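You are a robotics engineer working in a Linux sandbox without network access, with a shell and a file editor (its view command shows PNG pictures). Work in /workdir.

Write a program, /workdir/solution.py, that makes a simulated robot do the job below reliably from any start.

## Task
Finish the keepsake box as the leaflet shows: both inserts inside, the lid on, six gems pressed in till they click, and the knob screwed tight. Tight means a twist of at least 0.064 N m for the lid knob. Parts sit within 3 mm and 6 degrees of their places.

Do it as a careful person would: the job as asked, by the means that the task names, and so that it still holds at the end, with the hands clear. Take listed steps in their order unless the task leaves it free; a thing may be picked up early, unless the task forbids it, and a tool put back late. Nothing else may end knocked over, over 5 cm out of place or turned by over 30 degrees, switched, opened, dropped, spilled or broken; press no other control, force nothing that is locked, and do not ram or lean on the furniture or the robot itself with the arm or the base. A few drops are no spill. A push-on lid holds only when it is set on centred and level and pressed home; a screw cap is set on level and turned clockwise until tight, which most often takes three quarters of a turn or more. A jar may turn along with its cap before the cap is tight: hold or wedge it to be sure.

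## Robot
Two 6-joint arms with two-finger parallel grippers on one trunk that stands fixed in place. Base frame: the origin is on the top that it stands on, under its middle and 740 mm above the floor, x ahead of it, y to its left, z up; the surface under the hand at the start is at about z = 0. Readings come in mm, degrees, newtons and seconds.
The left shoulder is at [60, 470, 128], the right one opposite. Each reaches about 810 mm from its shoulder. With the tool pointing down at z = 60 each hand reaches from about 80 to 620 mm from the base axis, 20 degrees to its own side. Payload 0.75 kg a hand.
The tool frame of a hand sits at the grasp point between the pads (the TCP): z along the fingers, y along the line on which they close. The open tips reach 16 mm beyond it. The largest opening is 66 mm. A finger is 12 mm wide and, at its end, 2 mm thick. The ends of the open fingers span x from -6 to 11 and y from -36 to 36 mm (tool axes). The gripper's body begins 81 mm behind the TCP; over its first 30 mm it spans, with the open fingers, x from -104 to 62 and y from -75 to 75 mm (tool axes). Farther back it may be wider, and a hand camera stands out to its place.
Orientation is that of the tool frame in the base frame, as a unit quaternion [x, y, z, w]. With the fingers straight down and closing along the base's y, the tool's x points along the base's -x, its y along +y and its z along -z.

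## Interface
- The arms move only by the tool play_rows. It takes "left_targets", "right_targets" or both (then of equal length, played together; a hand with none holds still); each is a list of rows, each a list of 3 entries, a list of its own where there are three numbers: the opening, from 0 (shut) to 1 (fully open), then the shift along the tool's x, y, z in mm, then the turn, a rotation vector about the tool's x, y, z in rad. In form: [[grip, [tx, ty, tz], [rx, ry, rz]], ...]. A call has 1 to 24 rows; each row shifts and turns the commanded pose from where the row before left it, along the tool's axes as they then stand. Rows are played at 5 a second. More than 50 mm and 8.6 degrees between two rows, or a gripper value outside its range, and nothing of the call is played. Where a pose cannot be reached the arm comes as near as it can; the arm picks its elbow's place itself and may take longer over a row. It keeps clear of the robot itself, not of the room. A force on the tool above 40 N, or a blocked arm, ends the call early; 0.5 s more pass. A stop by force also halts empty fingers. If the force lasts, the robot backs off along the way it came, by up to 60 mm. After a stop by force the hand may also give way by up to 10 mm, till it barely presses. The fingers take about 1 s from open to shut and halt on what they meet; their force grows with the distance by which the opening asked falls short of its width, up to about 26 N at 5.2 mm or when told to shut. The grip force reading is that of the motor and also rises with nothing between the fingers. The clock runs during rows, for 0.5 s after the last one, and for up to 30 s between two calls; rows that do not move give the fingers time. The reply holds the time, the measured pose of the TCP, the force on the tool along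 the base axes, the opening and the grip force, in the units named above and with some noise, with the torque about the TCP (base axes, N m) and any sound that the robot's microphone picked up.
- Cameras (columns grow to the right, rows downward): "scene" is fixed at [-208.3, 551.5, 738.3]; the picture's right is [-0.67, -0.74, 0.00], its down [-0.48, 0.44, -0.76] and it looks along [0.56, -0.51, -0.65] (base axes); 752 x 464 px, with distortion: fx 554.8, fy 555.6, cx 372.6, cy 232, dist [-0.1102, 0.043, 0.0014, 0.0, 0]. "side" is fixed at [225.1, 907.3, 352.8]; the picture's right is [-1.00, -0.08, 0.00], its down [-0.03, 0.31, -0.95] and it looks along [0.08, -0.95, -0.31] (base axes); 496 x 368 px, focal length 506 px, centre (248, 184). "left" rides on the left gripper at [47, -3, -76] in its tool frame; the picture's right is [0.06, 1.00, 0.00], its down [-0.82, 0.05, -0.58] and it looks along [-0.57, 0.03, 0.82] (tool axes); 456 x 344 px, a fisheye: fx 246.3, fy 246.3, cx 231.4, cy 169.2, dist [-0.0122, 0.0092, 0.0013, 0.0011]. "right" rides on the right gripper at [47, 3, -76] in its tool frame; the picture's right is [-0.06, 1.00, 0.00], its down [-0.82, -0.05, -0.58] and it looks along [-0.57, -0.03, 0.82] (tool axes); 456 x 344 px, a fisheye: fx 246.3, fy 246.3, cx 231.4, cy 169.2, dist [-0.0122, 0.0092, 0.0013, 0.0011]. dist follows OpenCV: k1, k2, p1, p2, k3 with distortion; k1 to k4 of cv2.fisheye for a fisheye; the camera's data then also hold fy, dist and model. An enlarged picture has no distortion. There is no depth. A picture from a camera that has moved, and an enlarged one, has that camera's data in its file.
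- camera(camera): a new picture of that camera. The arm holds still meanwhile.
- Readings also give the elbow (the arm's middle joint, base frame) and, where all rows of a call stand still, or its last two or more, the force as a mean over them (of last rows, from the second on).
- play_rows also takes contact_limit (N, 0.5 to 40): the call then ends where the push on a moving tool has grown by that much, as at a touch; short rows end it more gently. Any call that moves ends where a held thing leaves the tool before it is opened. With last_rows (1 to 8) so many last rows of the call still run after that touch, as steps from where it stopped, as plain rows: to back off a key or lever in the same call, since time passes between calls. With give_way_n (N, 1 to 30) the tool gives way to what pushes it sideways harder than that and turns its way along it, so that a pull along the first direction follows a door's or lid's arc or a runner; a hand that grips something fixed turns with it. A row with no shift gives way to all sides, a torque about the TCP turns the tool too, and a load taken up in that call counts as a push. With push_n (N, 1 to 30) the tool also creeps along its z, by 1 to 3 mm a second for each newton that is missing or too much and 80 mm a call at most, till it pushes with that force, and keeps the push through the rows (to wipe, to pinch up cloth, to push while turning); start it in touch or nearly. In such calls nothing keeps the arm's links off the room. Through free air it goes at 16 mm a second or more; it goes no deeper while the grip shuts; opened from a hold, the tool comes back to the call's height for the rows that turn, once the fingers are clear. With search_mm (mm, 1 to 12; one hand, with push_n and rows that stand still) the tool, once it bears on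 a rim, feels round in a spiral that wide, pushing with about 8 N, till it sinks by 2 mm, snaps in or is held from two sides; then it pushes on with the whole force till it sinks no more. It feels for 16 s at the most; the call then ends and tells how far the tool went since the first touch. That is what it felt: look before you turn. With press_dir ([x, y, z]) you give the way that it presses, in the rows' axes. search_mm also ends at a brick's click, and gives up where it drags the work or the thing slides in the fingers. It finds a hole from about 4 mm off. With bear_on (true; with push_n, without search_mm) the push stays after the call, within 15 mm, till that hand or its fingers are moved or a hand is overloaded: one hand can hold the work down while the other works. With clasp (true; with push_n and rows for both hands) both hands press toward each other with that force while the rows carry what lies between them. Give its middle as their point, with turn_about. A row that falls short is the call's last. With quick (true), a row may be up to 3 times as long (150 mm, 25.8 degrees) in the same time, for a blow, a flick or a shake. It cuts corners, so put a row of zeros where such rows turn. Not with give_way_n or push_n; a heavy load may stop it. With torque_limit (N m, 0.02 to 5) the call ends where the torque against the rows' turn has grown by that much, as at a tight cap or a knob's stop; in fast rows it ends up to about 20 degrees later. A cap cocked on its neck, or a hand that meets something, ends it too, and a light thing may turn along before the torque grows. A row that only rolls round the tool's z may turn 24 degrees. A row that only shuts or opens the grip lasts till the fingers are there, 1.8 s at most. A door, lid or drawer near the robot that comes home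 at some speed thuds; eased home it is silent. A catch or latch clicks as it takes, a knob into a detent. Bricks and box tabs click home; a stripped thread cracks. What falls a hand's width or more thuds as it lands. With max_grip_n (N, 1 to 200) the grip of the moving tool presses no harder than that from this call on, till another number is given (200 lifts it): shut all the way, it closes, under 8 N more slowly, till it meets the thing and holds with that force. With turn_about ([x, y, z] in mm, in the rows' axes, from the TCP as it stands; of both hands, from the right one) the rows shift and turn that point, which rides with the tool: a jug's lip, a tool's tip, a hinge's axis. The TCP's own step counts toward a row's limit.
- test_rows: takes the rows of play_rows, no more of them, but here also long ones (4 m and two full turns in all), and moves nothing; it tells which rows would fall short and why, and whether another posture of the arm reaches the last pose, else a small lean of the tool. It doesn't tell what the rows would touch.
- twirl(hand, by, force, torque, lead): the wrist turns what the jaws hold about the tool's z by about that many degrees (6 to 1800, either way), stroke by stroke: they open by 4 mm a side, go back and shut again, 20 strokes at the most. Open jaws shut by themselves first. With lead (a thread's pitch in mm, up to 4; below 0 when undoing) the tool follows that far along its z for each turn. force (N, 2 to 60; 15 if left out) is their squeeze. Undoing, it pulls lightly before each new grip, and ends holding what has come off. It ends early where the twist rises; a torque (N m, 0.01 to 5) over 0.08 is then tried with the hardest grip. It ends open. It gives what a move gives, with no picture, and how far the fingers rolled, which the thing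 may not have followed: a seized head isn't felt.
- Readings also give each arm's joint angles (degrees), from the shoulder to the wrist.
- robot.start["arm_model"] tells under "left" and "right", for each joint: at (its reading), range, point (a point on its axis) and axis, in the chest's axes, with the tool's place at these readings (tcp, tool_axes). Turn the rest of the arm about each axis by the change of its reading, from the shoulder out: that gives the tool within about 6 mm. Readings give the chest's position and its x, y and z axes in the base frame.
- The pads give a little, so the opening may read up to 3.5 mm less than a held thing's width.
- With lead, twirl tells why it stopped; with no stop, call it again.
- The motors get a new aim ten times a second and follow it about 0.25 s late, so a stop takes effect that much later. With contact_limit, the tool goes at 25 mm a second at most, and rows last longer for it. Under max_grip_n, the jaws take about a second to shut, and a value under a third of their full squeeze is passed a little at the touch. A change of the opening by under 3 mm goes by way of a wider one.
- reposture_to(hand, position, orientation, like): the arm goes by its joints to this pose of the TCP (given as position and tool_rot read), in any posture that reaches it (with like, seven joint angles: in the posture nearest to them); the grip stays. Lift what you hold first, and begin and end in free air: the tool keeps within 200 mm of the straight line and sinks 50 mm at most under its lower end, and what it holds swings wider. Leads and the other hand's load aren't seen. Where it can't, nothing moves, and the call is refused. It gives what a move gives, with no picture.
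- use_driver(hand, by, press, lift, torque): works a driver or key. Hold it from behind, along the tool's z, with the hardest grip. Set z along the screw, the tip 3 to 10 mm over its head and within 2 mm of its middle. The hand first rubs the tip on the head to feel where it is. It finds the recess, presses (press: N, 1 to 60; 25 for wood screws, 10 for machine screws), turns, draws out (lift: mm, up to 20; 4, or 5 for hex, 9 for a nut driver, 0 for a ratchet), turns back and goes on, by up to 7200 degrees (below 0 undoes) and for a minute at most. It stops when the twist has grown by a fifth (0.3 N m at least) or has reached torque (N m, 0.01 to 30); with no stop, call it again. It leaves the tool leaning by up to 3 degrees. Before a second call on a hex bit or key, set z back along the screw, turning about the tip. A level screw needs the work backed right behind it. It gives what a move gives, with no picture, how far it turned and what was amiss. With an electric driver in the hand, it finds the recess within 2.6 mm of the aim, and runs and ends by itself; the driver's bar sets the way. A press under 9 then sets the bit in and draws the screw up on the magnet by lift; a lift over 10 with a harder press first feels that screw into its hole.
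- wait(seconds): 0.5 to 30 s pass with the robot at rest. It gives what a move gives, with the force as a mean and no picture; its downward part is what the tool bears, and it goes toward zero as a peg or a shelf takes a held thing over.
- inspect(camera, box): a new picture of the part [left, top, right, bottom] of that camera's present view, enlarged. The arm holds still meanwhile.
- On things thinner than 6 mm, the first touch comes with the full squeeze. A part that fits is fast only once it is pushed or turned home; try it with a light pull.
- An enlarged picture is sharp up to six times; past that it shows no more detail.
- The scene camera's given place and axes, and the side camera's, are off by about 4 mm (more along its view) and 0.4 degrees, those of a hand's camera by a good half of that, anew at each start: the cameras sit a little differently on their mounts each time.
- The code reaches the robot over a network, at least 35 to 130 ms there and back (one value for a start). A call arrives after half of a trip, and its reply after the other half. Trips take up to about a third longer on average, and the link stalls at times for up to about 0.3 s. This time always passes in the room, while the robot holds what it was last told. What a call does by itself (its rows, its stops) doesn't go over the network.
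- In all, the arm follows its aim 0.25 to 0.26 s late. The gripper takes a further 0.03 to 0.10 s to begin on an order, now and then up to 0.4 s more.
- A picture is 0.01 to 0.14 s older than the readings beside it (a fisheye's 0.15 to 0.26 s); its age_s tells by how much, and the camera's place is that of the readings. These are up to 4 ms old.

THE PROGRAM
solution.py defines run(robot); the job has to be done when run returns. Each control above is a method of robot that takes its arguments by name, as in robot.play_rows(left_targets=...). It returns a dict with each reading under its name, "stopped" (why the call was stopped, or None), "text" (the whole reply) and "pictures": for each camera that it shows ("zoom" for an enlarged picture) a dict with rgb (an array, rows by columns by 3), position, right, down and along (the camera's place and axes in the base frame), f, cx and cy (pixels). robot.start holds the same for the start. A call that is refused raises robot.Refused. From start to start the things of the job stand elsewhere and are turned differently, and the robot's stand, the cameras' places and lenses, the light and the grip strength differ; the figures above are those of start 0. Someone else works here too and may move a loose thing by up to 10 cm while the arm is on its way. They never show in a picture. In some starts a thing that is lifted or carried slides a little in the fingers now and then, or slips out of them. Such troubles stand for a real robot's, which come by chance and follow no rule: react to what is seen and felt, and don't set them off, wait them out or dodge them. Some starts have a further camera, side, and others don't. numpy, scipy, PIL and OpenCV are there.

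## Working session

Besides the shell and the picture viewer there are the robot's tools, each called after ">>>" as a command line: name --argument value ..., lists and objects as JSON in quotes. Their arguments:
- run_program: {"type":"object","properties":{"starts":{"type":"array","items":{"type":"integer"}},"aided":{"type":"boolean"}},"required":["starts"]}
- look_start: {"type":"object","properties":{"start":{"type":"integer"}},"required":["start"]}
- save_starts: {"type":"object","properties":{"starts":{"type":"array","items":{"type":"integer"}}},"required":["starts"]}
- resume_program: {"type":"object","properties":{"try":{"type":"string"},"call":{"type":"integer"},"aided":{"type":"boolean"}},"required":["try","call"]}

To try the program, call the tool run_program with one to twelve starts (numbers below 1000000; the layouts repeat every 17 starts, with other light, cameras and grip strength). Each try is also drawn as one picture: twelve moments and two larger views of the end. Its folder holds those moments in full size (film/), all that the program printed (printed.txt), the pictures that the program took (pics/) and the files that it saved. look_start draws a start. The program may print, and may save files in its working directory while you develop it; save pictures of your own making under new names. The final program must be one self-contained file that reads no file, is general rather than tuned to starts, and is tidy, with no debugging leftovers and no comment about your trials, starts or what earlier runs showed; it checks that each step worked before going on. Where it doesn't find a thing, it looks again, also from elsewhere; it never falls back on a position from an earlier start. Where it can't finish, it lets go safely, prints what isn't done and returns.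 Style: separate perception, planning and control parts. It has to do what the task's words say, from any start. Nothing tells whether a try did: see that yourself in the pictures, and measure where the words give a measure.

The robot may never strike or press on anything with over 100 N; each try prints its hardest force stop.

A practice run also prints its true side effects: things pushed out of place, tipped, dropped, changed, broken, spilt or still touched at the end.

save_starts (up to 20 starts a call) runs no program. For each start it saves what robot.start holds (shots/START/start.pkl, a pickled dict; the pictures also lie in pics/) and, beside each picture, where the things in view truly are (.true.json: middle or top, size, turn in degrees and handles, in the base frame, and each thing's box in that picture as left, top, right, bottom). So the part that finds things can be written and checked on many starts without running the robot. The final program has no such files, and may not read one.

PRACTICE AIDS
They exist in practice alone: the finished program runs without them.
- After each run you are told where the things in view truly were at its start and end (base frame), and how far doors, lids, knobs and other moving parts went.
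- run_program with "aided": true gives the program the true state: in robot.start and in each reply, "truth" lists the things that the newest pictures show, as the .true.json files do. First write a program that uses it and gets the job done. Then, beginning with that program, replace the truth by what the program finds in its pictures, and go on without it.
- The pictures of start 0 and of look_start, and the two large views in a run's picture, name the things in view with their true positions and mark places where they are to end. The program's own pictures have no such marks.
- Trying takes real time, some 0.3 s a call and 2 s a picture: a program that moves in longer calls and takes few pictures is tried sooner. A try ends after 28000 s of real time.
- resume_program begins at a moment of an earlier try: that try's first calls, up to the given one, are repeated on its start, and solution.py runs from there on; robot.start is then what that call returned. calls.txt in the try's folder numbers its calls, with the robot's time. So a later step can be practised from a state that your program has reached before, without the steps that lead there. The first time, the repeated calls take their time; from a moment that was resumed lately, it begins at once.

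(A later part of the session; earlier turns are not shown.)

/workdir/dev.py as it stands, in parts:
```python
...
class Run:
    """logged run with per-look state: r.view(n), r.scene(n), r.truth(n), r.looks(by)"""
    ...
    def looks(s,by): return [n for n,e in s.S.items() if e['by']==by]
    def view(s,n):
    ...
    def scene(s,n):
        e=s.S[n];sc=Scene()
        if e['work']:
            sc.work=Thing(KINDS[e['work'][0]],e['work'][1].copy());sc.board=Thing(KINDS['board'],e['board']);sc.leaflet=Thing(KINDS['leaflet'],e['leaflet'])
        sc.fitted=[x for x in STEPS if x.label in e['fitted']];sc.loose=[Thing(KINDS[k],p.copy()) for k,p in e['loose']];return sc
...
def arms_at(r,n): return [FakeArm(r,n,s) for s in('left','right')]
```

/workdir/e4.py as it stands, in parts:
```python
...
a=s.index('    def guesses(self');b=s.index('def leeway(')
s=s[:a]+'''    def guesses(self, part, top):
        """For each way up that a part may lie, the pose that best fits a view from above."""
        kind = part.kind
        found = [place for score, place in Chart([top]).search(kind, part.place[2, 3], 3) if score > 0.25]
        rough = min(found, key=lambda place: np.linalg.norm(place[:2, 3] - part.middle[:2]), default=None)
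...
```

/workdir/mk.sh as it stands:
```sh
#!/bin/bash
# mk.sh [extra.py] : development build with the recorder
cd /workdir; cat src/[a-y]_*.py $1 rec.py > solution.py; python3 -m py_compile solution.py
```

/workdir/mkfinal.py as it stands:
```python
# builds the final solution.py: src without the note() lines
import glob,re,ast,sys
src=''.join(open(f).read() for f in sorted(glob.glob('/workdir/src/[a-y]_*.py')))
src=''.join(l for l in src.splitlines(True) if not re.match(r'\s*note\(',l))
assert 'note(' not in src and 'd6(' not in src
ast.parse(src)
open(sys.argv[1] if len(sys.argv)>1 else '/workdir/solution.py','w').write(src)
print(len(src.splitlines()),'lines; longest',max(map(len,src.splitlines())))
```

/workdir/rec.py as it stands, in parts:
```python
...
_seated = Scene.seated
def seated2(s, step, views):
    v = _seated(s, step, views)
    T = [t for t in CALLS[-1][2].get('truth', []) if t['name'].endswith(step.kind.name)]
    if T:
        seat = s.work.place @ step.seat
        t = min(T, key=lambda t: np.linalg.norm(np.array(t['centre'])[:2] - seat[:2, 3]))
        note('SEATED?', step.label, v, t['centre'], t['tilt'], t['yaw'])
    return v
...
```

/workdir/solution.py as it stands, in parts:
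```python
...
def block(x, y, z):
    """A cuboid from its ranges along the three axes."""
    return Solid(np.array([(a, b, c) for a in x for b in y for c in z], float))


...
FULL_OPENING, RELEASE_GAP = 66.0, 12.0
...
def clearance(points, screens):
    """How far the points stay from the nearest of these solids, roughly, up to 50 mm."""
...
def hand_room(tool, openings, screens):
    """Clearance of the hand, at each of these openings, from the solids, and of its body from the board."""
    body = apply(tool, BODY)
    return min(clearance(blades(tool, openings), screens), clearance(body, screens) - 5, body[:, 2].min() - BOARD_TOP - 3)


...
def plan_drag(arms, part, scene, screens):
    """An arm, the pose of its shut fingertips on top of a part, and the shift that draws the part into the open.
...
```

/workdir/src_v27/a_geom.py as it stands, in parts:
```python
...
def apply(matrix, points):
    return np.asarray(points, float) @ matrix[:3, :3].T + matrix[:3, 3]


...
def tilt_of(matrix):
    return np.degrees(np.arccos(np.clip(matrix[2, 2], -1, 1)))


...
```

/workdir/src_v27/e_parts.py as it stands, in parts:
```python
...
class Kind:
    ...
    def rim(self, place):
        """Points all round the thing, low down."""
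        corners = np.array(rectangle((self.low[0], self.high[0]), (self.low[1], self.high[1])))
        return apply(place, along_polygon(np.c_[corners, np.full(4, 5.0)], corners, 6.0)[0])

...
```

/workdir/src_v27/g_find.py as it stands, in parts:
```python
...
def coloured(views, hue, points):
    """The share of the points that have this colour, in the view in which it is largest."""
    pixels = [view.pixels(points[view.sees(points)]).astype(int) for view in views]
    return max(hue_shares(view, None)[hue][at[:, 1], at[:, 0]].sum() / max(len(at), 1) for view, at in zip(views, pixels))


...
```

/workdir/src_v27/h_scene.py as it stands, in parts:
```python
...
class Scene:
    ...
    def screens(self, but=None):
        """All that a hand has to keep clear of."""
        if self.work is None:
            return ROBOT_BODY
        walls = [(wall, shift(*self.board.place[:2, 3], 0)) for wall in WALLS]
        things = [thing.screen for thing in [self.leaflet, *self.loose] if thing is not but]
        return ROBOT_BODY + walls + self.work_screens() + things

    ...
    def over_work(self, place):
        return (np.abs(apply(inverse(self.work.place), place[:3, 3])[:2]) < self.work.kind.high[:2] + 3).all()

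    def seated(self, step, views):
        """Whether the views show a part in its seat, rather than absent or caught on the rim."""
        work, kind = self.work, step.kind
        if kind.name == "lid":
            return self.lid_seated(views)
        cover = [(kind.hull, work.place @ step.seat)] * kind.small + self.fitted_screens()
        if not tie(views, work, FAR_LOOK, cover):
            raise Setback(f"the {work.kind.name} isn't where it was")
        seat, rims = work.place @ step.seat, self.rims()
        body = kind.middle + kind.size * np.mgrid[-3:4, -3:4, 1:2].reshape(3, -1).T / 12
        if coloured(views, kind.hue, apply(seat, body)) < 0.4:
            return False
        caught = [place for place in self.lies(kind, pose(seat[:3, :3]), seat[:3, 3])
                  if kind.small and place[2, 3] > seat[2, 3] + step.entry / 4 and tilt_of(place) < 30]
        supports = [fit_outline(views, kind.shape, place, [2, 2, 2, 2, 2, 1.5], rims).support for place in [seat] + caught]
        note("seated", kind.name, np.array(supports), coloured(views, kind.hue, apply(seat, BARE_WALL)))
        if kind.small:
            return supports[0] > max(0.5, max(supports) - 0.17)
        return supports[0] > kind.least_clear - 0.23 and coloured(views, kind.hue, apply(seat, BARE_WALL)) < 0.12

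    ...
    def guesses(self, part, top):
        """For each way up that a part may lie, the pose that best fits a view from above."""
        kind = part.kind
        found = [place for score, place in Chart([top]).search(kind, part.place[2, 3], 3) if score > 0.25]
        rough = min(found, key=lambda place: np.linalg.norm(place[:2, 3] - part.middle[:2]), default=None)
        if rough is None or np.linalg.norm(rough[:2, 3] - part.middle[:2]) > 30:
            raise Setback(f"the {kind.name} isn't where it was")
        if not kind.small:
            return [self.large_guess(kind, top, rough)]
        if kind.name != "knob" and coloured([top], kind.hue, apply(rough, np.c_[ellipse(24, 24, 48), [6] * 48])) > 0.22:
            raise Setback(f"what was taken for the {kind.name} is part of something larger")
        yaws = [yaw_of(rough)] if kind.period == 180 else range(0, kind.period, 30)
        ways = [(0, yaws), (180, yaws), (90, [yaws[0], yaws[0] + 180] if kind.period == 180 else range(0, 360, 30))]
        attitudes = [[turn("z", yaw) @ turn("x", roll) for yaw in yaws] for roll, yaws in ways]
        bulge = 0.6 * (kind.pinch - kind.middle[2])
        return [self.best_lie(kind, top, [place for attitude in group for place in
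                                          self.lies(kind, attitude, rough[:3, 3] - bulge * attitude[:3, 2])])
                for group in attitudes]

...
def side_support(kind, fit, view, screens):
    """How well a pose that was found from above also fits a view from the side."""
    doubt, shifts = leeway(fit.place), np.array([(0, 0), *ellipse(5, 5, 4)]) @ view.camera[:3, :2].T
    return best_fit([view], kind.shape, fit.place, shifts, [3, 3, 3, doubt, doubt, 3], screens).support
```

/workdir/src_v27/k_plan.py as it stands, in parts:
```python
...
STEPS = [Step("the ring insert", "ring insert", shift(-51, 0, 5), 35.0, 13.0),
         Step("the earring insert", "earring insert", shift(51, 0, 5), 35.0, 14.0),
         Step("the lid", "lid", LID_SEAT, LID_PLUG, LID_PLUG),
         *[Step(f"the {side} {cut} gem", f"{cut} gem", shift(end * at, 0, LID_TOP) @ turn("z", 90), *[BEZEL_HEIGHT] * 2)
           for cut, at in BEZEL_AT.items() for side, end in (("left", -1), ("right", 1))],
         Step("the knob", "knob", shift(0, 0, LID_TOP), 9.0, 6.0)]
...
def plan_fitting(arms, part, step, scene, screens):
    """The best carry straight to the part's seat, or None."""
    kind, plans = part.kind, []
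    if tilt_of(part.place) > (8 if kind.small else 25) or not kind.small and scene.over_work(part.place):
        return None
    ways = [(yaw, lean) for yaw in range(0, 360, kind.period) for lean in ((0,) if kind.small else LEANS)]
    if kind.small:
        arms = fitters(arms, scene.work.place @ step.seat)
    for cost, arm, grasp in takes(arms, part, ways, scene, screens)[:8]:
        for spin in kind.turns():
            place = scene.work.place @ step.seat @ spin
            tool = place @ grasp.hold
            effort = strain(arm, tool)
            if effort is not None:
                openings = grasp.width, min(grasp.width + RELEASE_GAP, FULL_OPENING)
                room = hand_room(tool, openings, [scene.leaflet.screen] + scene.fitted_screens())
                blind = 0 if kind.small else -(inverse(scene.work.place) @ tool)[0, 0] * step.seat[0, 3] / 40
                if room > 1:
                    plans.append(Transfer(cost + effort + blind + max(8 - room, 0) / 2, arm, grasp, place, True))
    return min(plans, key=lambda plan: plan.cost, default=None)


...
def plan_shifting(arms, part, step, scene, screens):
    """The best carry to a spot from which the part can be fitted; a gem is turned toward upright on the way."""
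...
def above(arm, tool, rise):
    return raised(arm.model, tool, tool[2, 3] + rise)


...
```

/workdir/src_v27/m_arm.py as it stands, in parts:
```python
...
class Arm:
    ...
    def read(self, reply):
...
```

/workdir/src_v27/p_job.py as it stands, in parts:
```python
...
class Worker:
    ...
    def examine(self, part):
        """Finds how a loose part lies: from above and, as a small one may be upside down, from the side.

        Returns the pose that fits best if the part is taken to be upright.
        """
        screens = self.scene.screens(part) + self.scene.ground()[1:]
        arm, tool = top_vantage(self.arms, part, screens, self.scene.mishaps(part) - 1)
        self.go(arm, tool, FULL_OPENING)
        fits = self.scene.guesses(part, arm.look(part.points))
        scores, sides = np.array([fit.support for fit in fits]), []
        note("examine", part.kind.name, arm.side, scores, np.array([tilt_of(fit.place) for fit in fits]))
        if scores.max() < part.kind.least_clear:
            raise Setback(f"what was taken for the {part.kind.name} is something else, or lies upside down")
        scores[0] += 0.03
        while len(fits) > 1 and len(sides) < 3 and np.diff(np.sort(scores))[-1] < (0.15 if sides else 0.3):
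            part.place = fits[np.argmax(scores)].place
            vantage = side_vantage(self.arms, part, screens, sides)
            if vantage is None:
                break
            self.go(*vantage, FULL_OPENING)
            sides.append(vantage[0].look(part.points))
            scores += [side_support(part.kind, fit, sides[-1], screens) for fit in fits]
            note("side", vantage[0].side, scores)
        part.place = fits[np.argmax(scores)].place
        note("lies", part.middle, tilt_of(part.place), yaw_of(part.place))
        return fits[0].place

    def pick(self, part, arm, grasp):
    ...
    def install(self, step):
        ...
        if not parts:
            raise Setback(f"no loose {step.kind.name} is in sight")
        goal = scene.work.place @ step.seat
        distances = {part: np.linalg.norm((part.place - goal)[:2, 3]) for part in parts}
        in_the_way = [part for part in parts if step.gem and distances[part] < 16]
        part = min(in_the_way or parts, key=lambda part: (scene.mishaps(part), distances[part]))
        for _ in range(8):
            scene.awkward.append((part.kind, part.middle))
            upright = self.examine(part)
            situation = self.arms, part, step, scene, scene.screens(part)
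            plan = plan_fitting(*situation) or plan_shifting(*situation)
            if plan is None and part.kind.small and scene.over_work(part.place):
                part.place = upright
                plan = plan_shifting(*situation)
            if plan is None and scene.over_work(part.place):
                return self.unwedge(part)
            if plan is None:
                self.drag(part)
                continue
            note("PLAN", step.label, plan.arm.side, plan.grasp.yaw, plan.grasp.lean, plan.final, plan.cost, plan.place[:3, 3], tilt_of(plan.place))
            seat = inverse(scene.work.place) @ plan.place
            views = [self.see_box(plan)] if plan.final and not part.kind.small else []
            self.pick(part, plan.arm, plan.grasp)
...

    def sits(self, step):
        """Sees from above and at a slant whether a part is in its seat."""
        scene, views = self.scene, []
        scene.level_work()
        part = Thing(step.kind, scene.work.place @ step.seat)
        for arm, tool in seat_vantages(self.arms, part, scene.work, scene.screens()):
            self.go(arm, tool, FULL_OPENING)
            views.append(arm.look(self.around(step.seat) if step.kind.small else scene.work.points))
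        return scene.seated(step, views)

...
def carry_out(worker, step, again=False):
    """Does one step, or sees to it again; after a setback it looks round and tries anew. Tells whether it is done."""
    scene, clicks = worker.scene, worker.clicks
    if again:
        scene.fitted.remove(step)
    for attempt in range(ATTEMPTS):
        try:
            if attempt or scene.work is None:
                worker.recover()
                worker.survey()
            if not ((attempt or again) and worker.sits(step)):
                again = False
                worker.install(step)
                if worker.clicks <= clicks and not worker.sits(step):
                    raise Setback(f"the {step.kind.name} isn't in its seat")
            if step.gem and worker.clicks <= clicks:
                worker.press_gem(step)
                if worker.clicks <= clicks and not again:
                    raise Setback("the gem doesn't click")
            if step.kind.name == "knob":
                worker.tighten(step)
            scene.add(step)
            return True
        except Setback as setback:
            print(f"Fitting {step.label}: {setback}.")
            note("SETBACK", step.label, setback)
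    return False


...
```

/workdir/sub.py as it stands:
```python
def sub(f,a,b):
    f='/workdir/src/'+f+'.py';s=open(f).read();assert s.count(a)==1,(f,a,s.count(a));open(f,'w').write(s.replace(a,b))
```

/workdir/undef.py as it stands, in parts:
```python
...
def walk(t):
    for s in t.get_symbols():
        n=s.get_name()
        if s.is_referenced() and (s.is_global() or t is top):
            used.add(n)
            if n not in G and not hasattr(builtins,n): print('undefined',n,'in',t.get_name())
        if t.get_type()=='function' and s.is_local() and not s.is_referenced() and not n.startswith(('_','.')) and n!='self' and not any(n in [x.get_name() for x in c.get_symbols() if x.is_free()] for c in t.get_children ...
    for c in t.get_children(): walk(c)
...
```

```bash
cd /workdir; export OMP_NUM_THREADS=1; cat > e.py <<'EOF'
from sub import sub
sub('p_job','''            upright = self.examine(part)
''','''            self.examine(part)
''')
sub('p_job','''            if plan is None and part.kind.small and scene.over_work(part.place):
                part.place = upright
                plan = plan_shifting(*situation)
''','')
sub('p_job','''from the side.

        Returns the pose that fits best if the part is taken to be upright.
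        """
''','''from the side."""
''')
sub('p_job','''        return fits[0].place
''','')
sub('k_plan','''    """The best carry straight to the part's seat, or None."""''','''    """The best carry straight to the part's seat, or None. A part that lies askew or on the work needs a stopover."""''')
sub('k_plan','''or not kind.small and scene.over_work(part.place):
        return None''','''or scene.over_work(part.place):
        return None''')
sub('h_scene','''        """For each way up that a part may lie, the pose that best fits a view from above."""''',
'''        """For each way up that a part may lie, the pose that best fits a view from above.

        Among the bezels, upside down can't be told from upright; that is left till the part has been set on the board.
        """''')
sub('h_scene','''for yaw in yaws] for roll, yaws in ways]
''','''for yaw in yaws] for roll, yaws in ways
                     if roll != 180 or not self.over_work(rough)]
''')
sub('h_scene','''    def seated(self, step, views):
        """Whether the views show a part in its seat, rather than absent or caught on the rim."""''','''    def seated(self, step, views, roughly):
        """Whether the views show a part in its seat, rather than absent or (unless roughly will do) caught on the rim."""''')
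sub('h_scene','''        if coloured(views, kind.hue, apply(seat, body)) < 0.4:
            return False
''','''        present = coloured(views, kind.hue, apply(seat, body)) > 0.4
        if roughly or not present:
            return present
''')
sub('p_job','''    def sits(self, step):
''','''    def sits(self, step, roughly=False):
''')
sub('p_job','scene.seated(step, views)','scene.seated(step, views, roughly)')
sub('p_job','if worker.clicks <= clicks and not worker.sits(step):','if worker.clicks <= clicks and not worker.sits(step, roughly=step.gem):')
s=open('rec.py').read().replace('def seated2(s, step, views):','def seated2(s, step, views, *a):').replace('_seated(s, step, views)','_seated(s, step, views, *a)');open('rec.py','w').write(s)
s=open('src/a_geom.py').read()
if not s.startswith('"""'):
    open('src/a_geom.py','w').write('''"""Finishes the keepsake box: both inserts in, the lid on, six gems clicked home and the knob screwed tight.

Perception  finds things by colour in the hands' pictures and fits their outlines; it also calibrates the arms.
Planning    chooses hands, grasps, stopovers (to hand a part across or turn it upright), vantages and routes.
Control     moves the soft arms closely and carries out each step, checked by sight, sound or twist.
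"""

'''+s)
EOF
python3 e.py; cat > t105.py <<'EOF'
from dev import *
for name,n,step in (('025_start149',397,STEPS[3]),('028_start194',None,STEPS[4])):
    r=Run(name)
    if n is None: n=[k for k in r.looks('examine') if k>332][0]
    sc=r.scene(n);arms=arms_at(r,n);seat=sc.work.place@step.seat
    part=min([p for p in sc.loose if p.kind is step.kind],key=lambda p:np.linalg.norm((p.place-seat)[:2,3]))
    fits=sc.guesses(part,r.view(n));print(name,[(round(f.support,2),round(tilt_of(f.place))) for f in fits])
    part.place=fits[0].place;scr=sc.screens(part)
    p=plan_fitting(arms,part,step,sc,scr) or plan_shifting(arms,part,step,sc,scr)
    print(p and (p.final,round(p.cost,1),p.grasp.yaw,p.grasp.lean,p.place[:3,3]))
EOF
python3 t105.py; cp -r src src_v29; ./mk.sh
```

```text
025_start149 [(np.float64(0.86), 0), (np.float64(0.57), 91)]
(False, np.float64(9.0), 180, 3, array([404.04, 129.05,   8.  ]))
028_start194 [(np.float64(0.78), 0), (np.float64(0.66), 130)]
(False, np.float64(9.0), 0, -3, array([408.13,  71.22,   8.  ]))
```

```bash
cd /workdir; export OMP_NUM_THREADS=1; python3 mkfinal.py; python3 undef.py solution.py | grep -v "unused local"; grep -n -i -E "truth|aided|open\(|pickle|debug|todo|\btrial|layout|start [0-9]|\brun[s ]+[0-9]|import " solution.py | cut -c1-140; echo ---; grep -n "#" solution.py | grep -v "=====" | cut -c1-150; echo ---; grep -n "print(" solution.py | cut -c1-140; python3 - <<'EOF'
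import ast
src=open('/workdir/solution.py').read();t=ast.parse(src)
# locals that are assigned but never read anywhere within their function (nested scopes included)
for f in ast.walk(t):
    if isinstance(f,ast.FunctionDef):
        st={n.id for n in ast.walk(f) if isinstance(n,ast.Name) and isinstance(n.ctx,ast.Store)}|{a.arg for a in f.args.args}
        ld={n.id for n in ast.walk(f) if isinstance(n,ast.Name) and isinstance(n.ctx,ast.Load)}
        u=st-ld-{'_','self'}
        if u: print('unused',f.name,u)
print([i+1 for i,l in enumerate(src.splitlines()) if len(l)>126])
EOF
```

```text
2103 lines; longest 130
unused globals {'run'}
unused methods []
unused attrs set()
8:from functools import cached_property
9:from itertools import islice
11:import cv2
12:import numpy as np
13:from scipy import ndimage
14:from scipy.spatial import ConvexHull
15:from scipy.spatial.transform import Rotation
---
18:# Geometry: poses are 4x4 matrices, lengths are mm, angles are degrees unless said so
169:# Perception: cameras, and fitting a part's outline to the edges in pictures
411:# Perception: the parts. Each has its origin in the middle of its foot, x along its length
684:# Perception: where the hands and their cameras truly are
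755:# Perception: searching the table for things by their colour and footprint
758:# Colours as log(red / green), log(blue / green) and log brightness, less those of the board
864:# Perception: what is where, and how a loose part lies
873:# Walls may stand at the edges of the table, which lie so far from the middle of the board
875:# Points in the box's long walls, in a seated insert's frame, which only an insert that stands proud covers
1156:# Planning: what goes where, by which hand and grasp, and from where to look
1525:# Control: one arm
1541:    SHOULDER_LAG = 0.0016  # degrees for each mm of reach
1542:    ROLL_FRICTION = 0.12  # N m
1543:    YIELD = np.array([0, 0.216, 0.252, 0, 0, 0])  # degrees for each newton on a lever of 1 m
1755:# Control: looking, carrying and fitting
2050:# The job
---
1894:                print(f"Clearing the hands: {setback}.")
2080:            print(f"Fitting {step.label}: {setback}.")
2103:    print("Not done: " + ", ".join(undone) + "." if undone else "The keepsake box is finished.")
unused plan_drag {'scene'}
[874, 1487]
```

```bash
cd /workdir; export OMP_NUM_THREADS=1; sed -n '874p;1487p' solution.py; cat > e.py <<'EOF'
from sub import sub
sub('k_plan','def plan_drag(arms, part, scene, screens):','def plan_drag(arms, part, screens):')
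sub('p_job','plan_drag(self.arms, part, self.scene, self.scene.screens(part))','plan_drag(self.arms, part, self.scene.screens(part))')
sub('h_scene','''WALLS = [block(x, y, (0, 900)) for x, y in (((365, 450), (-790, 790)), ((-500, 450), (-790, -700)), ((-500, 450), (700, 790)))]''',
'''WALLS = [block(x, y, (0, 900))
         for x, y in (((365, 450), (-790, 790)), ((-500, 450), (-790, -700)), ((-500, 450), (700, 790)))]''')
sub('k_plan','''            room = min(min(hand_room(tool, (FULL_OPENING,), screens), clearance(apply(tool, carried), screens)) for tool in tools)
''','''            room = min(min(hand_room(tool, (FULL_OPENING,), screens), clearance(apply(tool, carried), screens))
                       for tool in tools)
''')
EOF
python3 e.py; rm -rf src_v29; cp -r src src_v29; python3 mkfinal.py; python3 undef.py solution.py | grep -v "unused local"; python3 -c "import solution"; cp solution.py final_v29.py; md5sum solution.py
```

```text
WALLS = [block(x, y, (0, 900)) for x, y in (((365, 450), (-790, 790)), ((-500, 450), (-790, -700)), ((-500, 450), (700, 790)))]
            room = min(min(hand_room(tool, (FULL_OPENING,), screens), clearance(apply(tool, carried), screens)) for tool in tools)
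2105 lines; longest 126
unused globals {'run'}
unused methods []
unused attrs set()
ddb6ffe2877bbbab2a965d73a74b8d1a  solution.py
```

>>> run_program --starts '[238,239,240,241,242,243,244,245,246,247]'

```text
start 238: the program ran to its end; ended at 1862 s after 729 calls; force stops 0; side effects: none; picture: runs/029_start238/film.png
truly, at the start (base frame, mm): ring insert middle [264.0, 269.0, 20.0], turned -128.0 degrees; earring insert middle [213.0, -136.0, 19.0], turned 92.0 degrees; keepsake box lid middle [393.0, 331.0, 20.0], turned 109.0 degrees; oval gem middle [527.0, -203.0, 6.0], turned -135.0 degrees; oval gem middle [295.0, -22.0, 14.0], turned 38.0 degrees; square gem middle [210.0, -290.0, 14.0], turned -93.0 degrees; square gem middle [474.0, -224.0, 14.0], turned -24.0 degrees; round gem middle [229.0, 3.0, 14.0], turned -153.0 degrees; round gem middle [330.0, -104.0, 14.0], turned -132.0 degrees; lid knob middle [334.0, -392.0, 14.0], turned -29.0 degrees; keepsake box middle [370.0, 37.0, 28.0], turned -90.0 degrees; yellow oval gem middle [320.0, -173.0, 14.0], turned -70.0 degrees; keepsake box project board middle [350.0, 37.0, 4.0], turned -90.0 degrees; red square gem middle [265.0, -228.0, 14.0], turned -70.0 degrees; keepsake box leaflet middle [600.0, 37.0, 133.0], turned -90.0 degrees; pink t-shirt middle [326.0, 577.0, 32.0], its own corners (two of the hem, then the upper outer ends) [[240.0, 562.0, 2.0], [318.0, 581.0, 1.0], [374.0, 478.0, 1.0], [269.0, 650.0, 1.0]], the middle of its top edge [415.0, 549.0, 2.0], 20% lying open
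truly, at the end (base frame, mm): ring insert middle [370.0, 87.0, 26.0], turned -90.0 degrees; earring insert middle [369.0, -16.0, 25.0], turned 89.0 degrees; keepsake box lid middle [369.0, 36.0, 54.0], turned 90.0 degrees; oval gem middle [369.0, 0.0, 64.0], turned 89.0 degrees; oval gem middle [369.0, 72.0, 64.0], turned 89.0 degrees; square gem middle [369.0, -26.0, 64.0], turned -91.0 degrees; square gem middle [369.0, 98.0, 64.0], turned -176.0 degrees; round gem middle [369.0, 123.0, 64.0], turned -171.0 degrees; round gem middle [369.0, -51.0, 64.0], turned -118.0 degrees; lid knob middle [334.0, -392.0, 14.0], turned -29.0 degrees; red square gem middle [265.0, -228.0, 14.0], turned -70.0 degrees; pink t-shirt middle [326.0, 577.0, 32.0], its own corners (two of the hem, then the upper outer ends) [[240.0, 562.0, 2.0], [318.0, 581.0, 1.0], [374.0, 478.0, 1.0], [269.0, 650.0, 1.0]], the middle of its top edge [415.0, 549.0, 2.0], 20% lying open; yellow oval gem middle [320.0, -173.0, 14.0], turned -70.0 degrees; keepsake box middle [369.0, 36.0, 28.0], turned -90.0 degrees; keepsake box project board middle [350.0, 37.0, 4.0], turned -90.0 degrees
Fitting the left square gem: the square gem isn't where it was.
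Fitting the knob: what was taken for the knob is something else, or lies upside down.
Fitting the knob: the knob isn't where it was.
Fitting the knob: what was taken for the knob is something else, or lies upside down.
Fitting the knob: the knob isn't where it was.
Fitting the knob: the knob isn't where it was.
Fitting the knob: what was taken for the knob is something else, or lies upside down.
Fitting the knob: the knob isn't where it was.
Not done: the knob.

start 239: the program ran to its end; ended at 1467 s after 618 calls; force stops 0; side effects: none; picture: runs/029_start239/film.png
truly, at the start (base frame, mm): ring insert middle [278.0, 351.0, 20.0], turned 105.0 degrees; earring insert middle [167.0, -109.0, 16.0], turned 33.0 degrees; keepsake box lid middle [499.0, 360.0, 20.0], turned -1.0 degrees; oval gem middle [435.0, 14.0, 14.0], turned -30.0 degrees; oval gem middle [465.0, -88.0, 14.0], turned -12.0 degrees; square gem middle [294.0, -3.0, 14.0], turned 54.0 degrees; square gem middle [348.0, -74.0, 14.0], turned 145.0 degrees; round gem middle [239.0, 81.0, 14.0], turned 105.0 degrees; round gem middle [484.0, -263.0, 14.0], turned 2.0 degrees; lid knob middle [227.0, -10.0, 22.0], turned -21.0 degrees; keepsake box middle [370.0, 87.0, 28.0], turned -90.0 degrees; keepsake box project board middle [350.0, 87.0, 4.0], turned -90.0 degrees; yellow oval gem middle [320.0, -123.0, 14.0], turned -70.0 degrees; red square gem middle [265.0, -178.0, 14.0], turned -70.0 degrees; keepsake box leaflet middle [600.0, 87.0, 133.0], turned -90.0 degrees
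truly, at the end (base frame, mm): ring insert middle [372.0, 133.0, 26.0], turned 90.0 degrees; earring insert middle [371.0, 30.0, 25.0], turned -90.0 degrees; keepsake box lid middle [371.0, 82.0, 54.0], turned -91.0 degrees; oval gem middle [371.0, 118.0, 64.0], turned -93.0 degrees; oval gem middle [370.0, 46.0, 64.0], turned 91.0 degrees; square gem middle [371.0, 144.0, 64.0], turned -1.0 degrees; square gem middle [370.0, 20.0, 64.0], turned 89.0 degrees; round gem middle [372.0, 169.0, 64.0], turned 104.0 degrees; round gem middle [370.0, -5.0, 64.0], turned -106.0 degrees; lid knob middle [371.0, 82.0, 71.0], turned -10.0 degrees; red square gem middle [265.0, -178.0, 14.0], turned -70.0 degrees; pink t-shirt middle [326.0, 626.0, 32.0], its own corners (two of the hem, then the upper outer ends) [[241.0, 612.0, 2.0], [318.0, 630.0, 1.0], [374.0, 528.0, 1.0], [269.0, 700.0, 1.0]], the middle of its top edge [416.0, 599.0, 2.0], 20% lying open; yellow oval gem middle [320.0, -123.0, 14.0], turned -70.0 degrees; keepsake box project board middle [350.0, 87.0, 4.0], turned -90.0 degrees; keepsake box middle [371.0, 82.0, 28.0], turned -90.0 degrees
The keepsake box is finished.

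start 240: the program ran to its end; ended at 1570 s after 662 calls; force stops 0; side effects: none; picture: runs/029_start240/film.png
truly, at the start (base frame, mm): ring insert middle [224.0, 361.0, 20.0], turned 116.0 degrees; earring insert middle [186.0, -42.0, 19.0], turned 149.0 degrees; keepsake box lid middle [356.0, 384.0, 20.0], turned -74.0 degrees; oval gem middle [207.0, 269.0, 14.0], turned -180.0 degrees; oval gem middle [281.0, -292.0, 6.0], turned -41.0 degrees; square gem middle [96.0, -134.0, 6.0], turned 106.0 degrees; square gem middle [431.0, -258.0, 14.0], turned 49.0 degrees; round gem middle [421.0, 181.0, 14.0], turned 112.0 degrees; round gem middle [460.0, -185.0, 6.0], turned -171.0 degrees; lid knob middle [111.0, 87.0, 14.0], turned 93.0 degrees; yellow oval gem middle [270.0, -123.0, 14.0], turned -70.0 degrees; keepsake box middle [320.0, 87.0, 28.0], turned -90.0 degrees; red square gem middle [215.0, -178.0, 14.0], turned -70.0 degrees; keepsake box project board middle [300.0, 87.0, 4.0], turned -90.0 degrees; keepsake box leaflet middle [555.0, 90.0, 133.0], turned -91.0 degrees
truly, at the end (base frame, mm): ring insert middle [330.0, 135.0, 26.0], turned 89.0 degrees; earring insert middle [329.0, 32.0, 25.0], turned -91.0 degrees; keepsake box lid middle [329.0, 83.0, 54.0], turned -91.0 degrees; oval gem middle [329.0, 119.0, 64.0], turned -91.0 degrees; oval gem middle [328.0, 47.0, 64.0], turned -92.0 degrees; square gem middle [330.0, 145.0, 64.0], turned -1.0 degrees; square gem middle [328.0, 21.0, 64.0], turned 179.0 degrees; round gem middle [330.0, 170.0, 64.0], turned 94.0 degrees; round gem middle [328.0, -4.0, 64.0], turned -16.0 degrees; lid knob middle [329.0, 83.0, 71.0], turned 108.0 degrees; pink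 t-shirt middle [276.0, 626.0, 32.0], its own corners (two of the hem, then the upper outer ends) [[191.0, 612.0, 2.0], [268.0, 630.0, 1.0], [324.0, 528.0, 1.0], [219.0, 700.0, 1.0]], the middle of its top edge [366.0, 599.0, 2.0], 20% lying open; red square gem middle [215.0, -178.0, 14.0], turned -70.0 degrees; yellow oval gem middle [270.0, -123.0, 14.0], turned -70.0 degrees; keepsake box middle [329.0, 83.0, 28.0], turned -91.0 degrees; keepsake box project board middle [300.0, 87.0, 4.0], turned -90.0 degrees
Fitting the ring insert: the ring insert isn't in its seat.
The keepsake box is finished.

start 241: the program ran to its end; ended at 1495 s after 612 calls; force stops 0; side effects: none; picture: runs/029_start241/film.png
truly, at the start (base frame, mm): ring insert middle [218.0, 71.0, 20.0], turned 63.0 degrees; earring insert middle [264.0, -305.0, 19.0], turned 12.0 degrees; keepsake box lid middle [261.0, 245.0, 20.0], turned -23.0 degrees; oval gem middle [240.0, -166.0, 14.0], turned -29.0 degrees; oval gem middle [221.0, -71.0, 14.0], turned 149.0 degrees; square gem middle [145.0, 21.0, 6.0], turned 132.0 degrees; square gem middle [442.0, -145.0, 14.0], turned -155.0 degrees; round gem middle [115.0, -157.0, 6.0], turned -147.0 degrees; round gem middle [490.0, -276.0, 14.0], turned -92.0 degrees; lid knob middle [342.0, -220.0, 22.0], turned 117.0 degrees; keepsake box middle [370.0, 37.0, 28.0], turned -90.0 degrees; keepsake box project board middle [350.0, 37.0, 4.0], turned -90.0 degrees; yellow oval gem middle [320.0, -173.0, 14.0], turned -70.0 degrees; red square gem middle [265.0, -228.0, 14.0], turned -70.0 degrees; keepsake box leaflet middle [609.0, 1.0, 133.0], turned -90.0 degrees
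truly, at the end (base frame, mm): ring insert middle [369.0, 91.0, 26.0], turned 88.0 degrees; earring insert middle [367.0, -12.0, 25.0], turned 89.0 degrees; keepsake box lid middle [367.0, 40.0, 54.0], turned -91.0 degrees; oval gem middle [366.0, 4.0, 64.0], turned 89.0 degrees; oval gem middle [368.0, 76.0, 64.0], turned 89.0 degrees; square gem middle [369.0, 102.0, 64.0], turned 89.0 degrees; square gem middle [366.0, -22.0, 64.0], turned -91.0 degrees; round gem middle [370.0, 127.0, 64.0], turned -135.0 degrees; round gem middle [365.0, -47.0, 64.0], turned -18.0 degrees; lid knob middle [367.0, 40.0, 71.0], turned 73.0 degrees; pink t-shirt middle [326.0, 577.0, 32.0], its own corners (two of the hem, then the upper outer ends) [[240.0, 562.0, 2.0], [318.0, 581.0, 1.0], [374.0, 478.0, 1.0], [269.0, 650.0, 1.0]], the middle of its top edge [415.0, 549.0, 2.0], 20% lying open; red square gem middle [265.0, -228.0, 14.0], turned -70.0 degrees; yellow oval gem middle [320.0, -173.0, 14.0], turned -70.0 degrees; keepsake box middle [368.0, 40.0, 28.0], turned -91.0 degrees; keepsake box project board middle [350.0, 37.0, 4.0], turned -90.0 degrees
Fitting the left square gem: the square gem isn't where it was.
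The keepsake box is finished.

start 242: the program ran to its end; ended at 863 s after 349 calls; force stops 0; side effects: none; picture: runs/029_start242/film.png
truly, at the start (base frame, mm): ring insert middle [285.0, 319.0, 20.0], turned 148.0 degrees; earring insert middle [420.0, -400.0, 11.0], turned -49.0 degrees; keepsake box lid middle [269.0, 129.0, 20.0], turned 88.0 degrees; oval gem middle [292.0, 2.0, 14.0], turned 89.0 degrees; oval gem middle [227.0, -193.0, 14.0], turned 178.0 degrees; square gem middle [446.0, -67.0, 14.0], turned 139.0 degrees; square gem middle [205.0, 27.0, 14.0], turned 59.0 degrees; round gem middle [291.0, -394.0, 6.0], turned -90.0 degrees; round gem middle [259.0, -340.0, 6.0], turned 52.0 degrees; lid knob middle [219.0, -310.0, 22.0], turned -105.0 degrees; yellow oval gem middle [320.0, -173.0, 14.0], turned -70.0 degrees; red square gem middle [265.0, -228.0, 14.0], turned -70.0 degrees; keepsake box middle [370.0, 37.0, 28.0], turned -90.0 degrees; keepsake box project board middle [350.0, 37.0, 4.0], turned -90.0 degrees; keepsake box leaflet middle [605.0, 12.0, 133.0], turned -90.0 degrees
truly, at the end (base frame, mm): ring insert middle [370.0, 90.0, 26.0], turned 94.0 degrees; earring insert middle [376.0, -12.0, 25.0], turned 94.0 degrees; keepsake box lid middle [269.0, 129.0, 20.0], turned 88.0 degrees; oval gem middle [292.0, 2.0, 14.0], turned 89.0 degrees; oval gem middle [227.0, -193.0, 14.0], turned 177.0 degrees; square gem middle [446.0, -67.0, 14.0], turned 139.0 degrees; square gem middle [205.0, 27.0, 14.0], turned 59.0 degrees; round gem middle [291.0, -394.0, 6.0], turned -90.0 degrees; round gem middle [259.0, -340.0, 6.0], turned 52.0 degrees; lid knob middle [219.0, -310.0, 22.0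], turned -105.0 degrees; red square gem middle [265.0, -228.0, 14.0], turned -70.0 degrees; pink t-shirt middle [326.0, 576.0, 32.0], its own corners (two of the hem, then the upper outer ends) [[241.0, 562.0, 2.0], [318.0, 580.0, 1.0], [374.0, 478.0, 1.0], [269.0, 650.0, 1.0]], the middle of its top edge [416.0, 549.0, 2.0], 20% lying open; yellow oval gem middle [320.0, -173.0, 14.0], turned -70.0 degrees; keepsake box middle [373.0, 38.0, 28.0], turned -86.0 degrees; keepsake box project board middle [350.0, 37.0, 4.0], turned -90.0 degrees
Fitting the earring insert: the earring insert isn't in its seat.
Fitting the lid: the lid isn't where it was.
Fitting the lid: the lid isn't where it was.
Fitting the lid: the lid isn't where it was.
Fitting the lid: the lid isn't where it was.
Fitting the lid: the lid isn't where it was.
Fitting the lid: the lid isn't where it was.
Fitting the lid: the lid isn't where it was.
Not done: the lid, the left oval gem, the right oval gem, the left square gem, the right square gem, the left round gem, the right round gem, the knob.

start 243: the program ran to its end; ended at 770 s after 308 calls; force stops 0; side effects: none; picture: runs/029_start243/film.png
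truly, at the start (base frame, mm): ring insert middle [226.0, 63.0, 20.0], turned -74.0 degrees; earring insert middle [428.0, -386.0, 16.0], turned -2.0 degrees; keepsake box lid middle [433.0, 272.0, 20.0], turned 93.0 degrees; oval gem middle [275.0, -133.0, 14.0], turned -15.0 degrees; oval gem middle [243.0, -347.0, 14.0], turned -30.0 degrees; square gem middle [131.0, -57.0, 6.0], turned -3.0 degrees; square gem middle [432.0, 8.0, 14.0], turned 10.0 degrees; round gem middle [510.0, -293.0, 6.0], turned 135.0 degrees; round gem middle [556.0, -279.0, 6.0], turned 110.0 degrees; lid knob middle [417.0, -452.0, 14.0], turned -130.0 degrees; yellow oval gem middle [320.0, -223.0, 14.0], turned -70.0 degrees; red square gem middle [265.0, -278.0, 14.0], turned -70.0 degrees; keepsake box middle [370.0, -13.0, 28.0], turned -90.0 degrees; keepsake box project board middle [350.0, -13.0, 4.0], turned -90.0 degrees; keepsake box leaflet middle [602.0, 12.0, 133.0], turned -90.0 degrees
truly, at the end (base frame, mm): ring insert middle [372.0, 38.0, 26.0], turned -91.0 degrees; earring insert middle [370.0, -65.0, 25.0], turned 90.0 degrees; keepsake box lid middle [433.0, 272.0, 20.0], turned 93.0 degrees; oval gem middle [275.0, -133.0, 14.0], turned -15.0 degrees; oval gem middle [243.0, -347.0, 14.0], turned -30.0 degrees; square gem middle [131.0, -57.0, 6.0], turned -3.0 degrees; square gem middle [432.0, 8.0, 14.0], turned 10.0 degrees; round gem middle [510.0, -293.0, 6.0], turned 135.0 degrees; round gem middle [556.0, -279.0, 6.0], turned 110.0 degrees; lid knob middle [417.0, -452.0, 14.0], turned -130.0 degrees; red square gem middle [265.0, -278.0, 14.0], turned -70.0 degrees; pink t-shirt middle [326.0, 526.0, 32.0], its own corners (two of the hem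, then the upper outer ends) [[241.0, 512.0, 2.0], [318.0, 530.0, 1.0], [374.0, 428.0, 1.0], [269.0, 600.0, 1.0]], the middle of its top edge [416.0, 499.0, 2.0], 20% lying open; yellow oval gem middle [320.0, -223.0, 14.0], turned -70.0 degrees
Fitting the lid: the lid isn't where it was.
Fitting the lid: the lid isn't where it was.
Fitting the lid: the lid isn't where it was.
Fitting the lid: the lid isn't where it was.
Fitting the lid: the lid isn't where it was.
Fitting the lid: the lid isn't where it was.
Fitting the lid: the lid isn't where it was.
Not done: the lid, the left oval gem, the right oval gem, the left square gem, the right square gem, the left round gem, the right round gem, the knob.

start 244: the program ran to its end; ended at 1622 s after 677 calls; force stops 0; side effects: none; picture: runs/029_start244/film.png
truly, at the start (base frame, mm): ring insert middle [166.0, 253.0, 20.0], turned 70.0 degrees; earring insert middle [391.0, -307.0, 19.0], turned -73.0 degrees; keepsake box lid middle [316.0, 310.0, 20.0], turned 116.0 degrees; oval gem middle [140.0, 91.0, 8.0], turned -105.0 degrees; oval gem middle [99.0, -198.0, 6.0], turned 47.0 degrees; square gem middle [245.0, -359.0, 6.0], turned -11.0 degrees; square gem middle [333.0, -208.0, 14.0], turned -147.0 degrees; round gem middle [316.0, -103.0, 14.0], turned -60.0 degrees; round gem middle [218.0, -298.0, 14.0], turned 164.0 degrees; lid knob middle [167.0, -88.0, 22.0], turned 82.0 degrees; keepsake box middle [320.0, 37.0, 28.0], turned -90.0 degrees; yellow oval gem middle [270.0, -173.0, 14.0], turned -70.0 degrees; keepsake box project board middle [300.0, 37.0, 4.0], turned -90.0 degrees; red square gem middle [215.0, -228.0, 14.0], turned -70.0 degrees; keepsake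 box leaflet middle [553.0, 124.0, 133.0], turned -90.0 degrees
truly, at the end (base frame, mm): ring insert middle [322.0, 86.0, 26.0], turned 89.0 degrees; earring insert middle [320.0, -16.0, 25.0], turned -91.0 degrees; keepsake box lid middle [320.0, 35.0, 54.0], turned 89.0 degrees; oval gem middle [321.0, 71.0, 64.0], turned -92.0 degrees; oval gem middle [319.0, -1.0, 64.0], turned -91.0 degrees; square gem middle [319.0, -27.0, 64.0], turned 89.0 degrees; square gem middle [321.0, 97.0, 64.0], turned 178.0 degrees; round gem middle [322.0, 122.0, 64.0], turned -120.0 degrees; round gem middle [318.0, -52.0, 64.0], turned -179.0 degrees; lid knob middle [320.0, 35.0, 71.0], turned 99.0 degrees; pink t-shirt middle [276.0, 577.0, 32.0], its own corners (two of the hem, then the upper outer ends) [[190.0, 562.0, 2.0], [268.0, 581.0, 1.0], [324.0, 478.0, 1.0], [219.0, 650.0, 1.0]], the middle of its top edge [365.0, 549.0, 2.0], 20% lying open; red square gem middle [215.0, -228.0, 14.0], turned -70.0 degrees; yellow oval gem middle [270.0, -173.0, 14.0], turned -70.0 degrees; keepsake box middle [320.0, 35.0, 28.0], turned -91.0 degrees; keepsake box project board middle [300.0, 37.0, 4.0], turned -90.0 degrees; keepsake box leaflet middle [553.0, 124.0, 133.0], turned -90.0 degrees
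Fitting the left oval gem: the oval gem slipped out of the fingers.
The keepsake box is finished.

start 245: the program ran to its end; ended at 1534 s after 656 calls; force stops 0; side effects: none; picture: runs/029_start245/film.png
truly, at the start (base frame, mm): ring insert middle [206.0, 394.0, 20.0], turned 38.0 degrees; earring insert middle [188.0, -282.0, 18.0], turned -139.0 degrees; keepsake box lid middle [354.0, 370.0, 20.0], turned -77.0 degrees; oval gem middle [155.0, 43.0, 14.0], turned 65.0 degrees; oval gem middle [247.0, -22.0, 14.0], turned -111.0 degrees; square gem middle [171.0, -202.0, 14.0], turned -30.0 degrees; square gem middle [197.0, 167.0, 14.0], turned 166.0 degrees; round gem middle [444.0, -251.0, 14.0], turned -178.0 degrees; round gem middle [254.0, 55.0, 14.0], turned 19.0 degrees; lid knob middle [344.0, -151.0, 22.0], turned -166.0 degrees; red square gem middle [215.0, -178.0, 14.0], turned -70.0 degrees; yellow oval gem middle [270.0, -123.0, 14.0], turned -70.0 degrees; keepsake box middle [320.0, 87.0, 28.0], turned -90.0 degrees; pink t-shirt middle [276.0, 626.0, 32.0], its own corners (two of the hem, then the upper outer ends) [[191.0, 612.0, 2.0], [268.0, 630.0, 1.0], [324.0, 528.0, 1.0], [219.0, 700.0, 1.0]], the middle of its top edge [366.0, 599.0, 2.0], 20% lying open; keepsake box project board middle [300.0, 87.0, 4.0], turned -90.0 degrees
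truly, at the end (base frame, mm): ring insert middle [329.0, 137.0, 26.0], turned -90.0 degrees; earring insert middle [327.0, 35.0, 25.0], turned 89.0 degrees; keepsake box lid middle [327.0, 86.0, 54.0], turned -91.0 degrees; oval gem middle [326.0, 50.0, 64.0], turned 89.0 degrees; oval gem middle [327.0, 122.0, 64.0], turned -86.0 degrees; square gem middle [326.0, 24.0, 64.0], turned 179.0 degrees; square gem middle [328.0, 148.0, 64.0], turned 179.0 degrees; round gem middle [326.0, -1.0, 64.0], turned -134.0 degrees; round gem middle [328.0, 173.0, 64.0], turned -53.0 degrees; lid knob middle [327.0, 86.0, 71.0], turned 136.0 degrees; pink t-shirt middle [276.0, 626.0, 32.0], its own corners (two of the hem, then the upper outer ends) [[191.0, 612.0, 2.0], [268.0, 630.0, 1.0], [324.0, 528.0, 1.0], [219.0, 700.0, 1.0]], the middle of its top edge [366.0, 599.0, 2.0], 20% lying open; red square gem middle [215.0, -178.0, 14.0], turned -70.0 degrees; yellow oval gem middle [270.0, -123.0, 14.0], turned -70.0 degrees; keepsake box middle [327.0, 86.0, 28.0], turned -91.0 degrees; keepsake box project board middle [300.0, 87.0, 4.0], turned -90.0 degrees
Fitting the ring insert: the ring insert isn't where it was.
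Fitting the lid: the lid isn't in its seat.
The keepsake box is finished.

start 246: the program ran to its end; ended at 1649 s after 672 calls; force stops 0; side effects: none; picture: runs/029_start246/film.png
truly, at the start (base frame, mm): ring insert middle [403.0, 74.0, 20.0], turned -110.0 degrees; earring insert middle [152.0, -50.0, 19.0], turned -86.0 degrees; keepsake box lid middle [234.0, 360.0, 20.0], turned -88.0 degrees; oval gem middle [354.0, -190.0, 14.0], turned -77.0 degrees; oval gem middle [351.0, -62.0, 14.0], turned -154.0 degrees; square gem middle [409.0, -250.0, 14.0], turned -13.0 degrees; square gem middle [197.0, 107.0, 14.0], turned -179.0 degrees; round gem middle [208.0, -258.0, 14.0], turned 72.0 degrees; round gem middle [351.0, -299.0, 6.0], turned -11.0 degrees; lid knob middle [409.0, -81.0, 22.0], turned 69.0 degrees; yellow oval gem middle [270.0, -123.0, 14.0], turned -70.0 degrees; keepsake box middle [320.0, 87.0, 28.0], turned -90.0 degrees; keepsake box project board middle [300.0, 87.0, 4.0], turned -90.0 degrees; red square gem middle [215.0, -178.0, 14.0], turned -70.0 degrees; keepsake box leaflet middle [553.0, 87.0, 133.0], turned -89.0 degrees; pink t-shirt middle [276.0, 626.0, 32.0], its own corners (two of the hem, then the upper outer ends) [[191.0, 612.0, 2.0], [268.0, 630.0, 1.0], [324.0, 528.0, 1.0], [219.0, 700.0, 1.0]], the middle of its top edge [366.0, 599.0, 2.0], 20% lying open
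truly, at the end (base frame, mm): ring insert middle [327.0, 141.0, 26.0], turned -91.0 degrees; earring insert middle [324.0, 37.0, 25.0], turned 89.0 degrees; keepsake box lid middle [325.0, 89.0, 54.0], turned -91.0 degrees; oval gem middle [325.0, 53.0, 64.0], turned -87.0 degrees; oval gem middle [326.0, 125.0, 64.0], turned -86.0 degrees; square gem middle [324.0, 27.0, 64.0], turned -1.0 degrees; square gem middle [326.0, 151.0, 64.0], turned 179.0 degrees; round gem middle [327.0, 176.0, 64.0], turned 13.0 degrees; round gem middle [324.0, 2.0, 64.0], turned -120.0 degrees; lid knob middle [325.0, 89.0, 71.0], turned 9.0 degrees; pink t-shirt middle [276.0, 626.0, 32.0], its own corners (two of the hem, then the upper outer ends) [[191.0, 612.0, 2.0], [268.0, 630.0, 1.0], [324.0, 528.0, 1.0], [219.0, 700.0, 1.0]], the middle of its top edge [366.0, 599.0, 2.0], 20% lying open; red square gem middle [215.0, -178.0, 14.0], turned -70.0 degrees; yellow oval gem middle [270.0, -123.0, 14.0], turned -70.0 degrees; keepsake box middle [325.0, 89.0, 28.0], turned -91.0 degrees; keepsake box project board middle [300.0, 87.0, 4.0], turned -90.0 degrees
The keepsake box is finished.

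start 247: the program ran to its end; ended at 1946 s after 779 calls; force stops 0; side effects: none; picture: runs/029_start247/film.png
truly, at the start (base frame, mm): ring insert middle [289.0, 309.0, 20.0], turned 59.0 degrees; earring insert middle [447.0, -366.0, 19.0], turned 90.0 degrees; keepsake box lid middle [402.0, 254.0, 20.0], turned 87.0 degrees; oval gem middle [268.0, -379.0, 12.0], turned 15.0 degrees; oval gem middle [268.0, -149.0, 14.0], turned -122.0 degrees; square gem middle [208.0, -247.0, 14.0], turned 27.0 degrees; square gem middle [531.0, -314.0, 6.0], turned -137.0 degrees; round gem middle [447.0, -43.0, 14.0], turned 52.0 degrees; round gem middle [153.0, -212.0, 6.0], turned 106.0 degrees; lid knob middle [313.0, -104.0, 22.0], turned 88.0 degrees; yellow oval gem middle [320.0, -223.0, 14.0], turned -70.0 degrees; red square gem middle [265.0, -278.0, 14.0], turned -70.0 degrees; keepsake box middle [370.0, -13.0, 28.0], turned -90.0 degrees; keepsake box project board middle [350.0, -13.0, 4.0], turned -90.0 degrees; keepsake box leaflet middle [605.0, -14.0, 133.0], turned -89.0 degrees; pink t-shirt middle [326.0, 526.0, 32.0], its own corners (two of the hem, then the upper outer ends) [[241.0, 512.0, 2.0], [318.0, 530.0, 1.0], [374.0, 428.0, 1.0], [269.0, 600.0, 1.0]], the middle of its top edge [416.0, 499.0, 2.0], 20% lying open
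truly, at the end (base frame, mm): ring insert middle [372.0, 42.0, 26.0], turned 90.0 degrees; earring insert middle [370.0, -62.0, 25.0], turned 89.0 degrees; keepsake box lid middle [371.0, -10.0, 54.0], turned 89.0 degrees; oval gem middle [370.0, -46.0, 64.0], turned -91.0 degrees; oval gem middle [371.0, 26.0, 64.0], turned -92.0 degrees; square gem middle [372.0, 52.0, 64.0], turned -1.0 degrees; square gem middle [370.0, -72.0, 64.0], turned 180.0 degrees; round gem middle [372.0, 77.0, 64.0], turned 61.0 degrees; round gem middle [369.0, -97.0, 64.0], turned 106.0 degrees; lid knob middle [371.0, -10.0, 71.0], turned 145.0 degrees; pink t-shirt middle [326.0, 526.0, 32.0], its own corners (two of the hem, then the upper outer ends) [[241.0, 512.0, 2.0], [318.0, 530.0, 1.0], [374.0, 428.0, 1.0], [269.0, 600.0, 1.0]], the middle of its top edge [416.0, 499.0, 2.0], 20% lying open; red square gem middle [265.0, -278.0, 14.0], turned -70.0 degrees; yellow oval gem middle [320.0, -223.0, 14.0], turned -70.0 degrees
The keepsake box is finished.
```

```bash
cd /workdir; ./mk.sh
```

```text
(no output)
```

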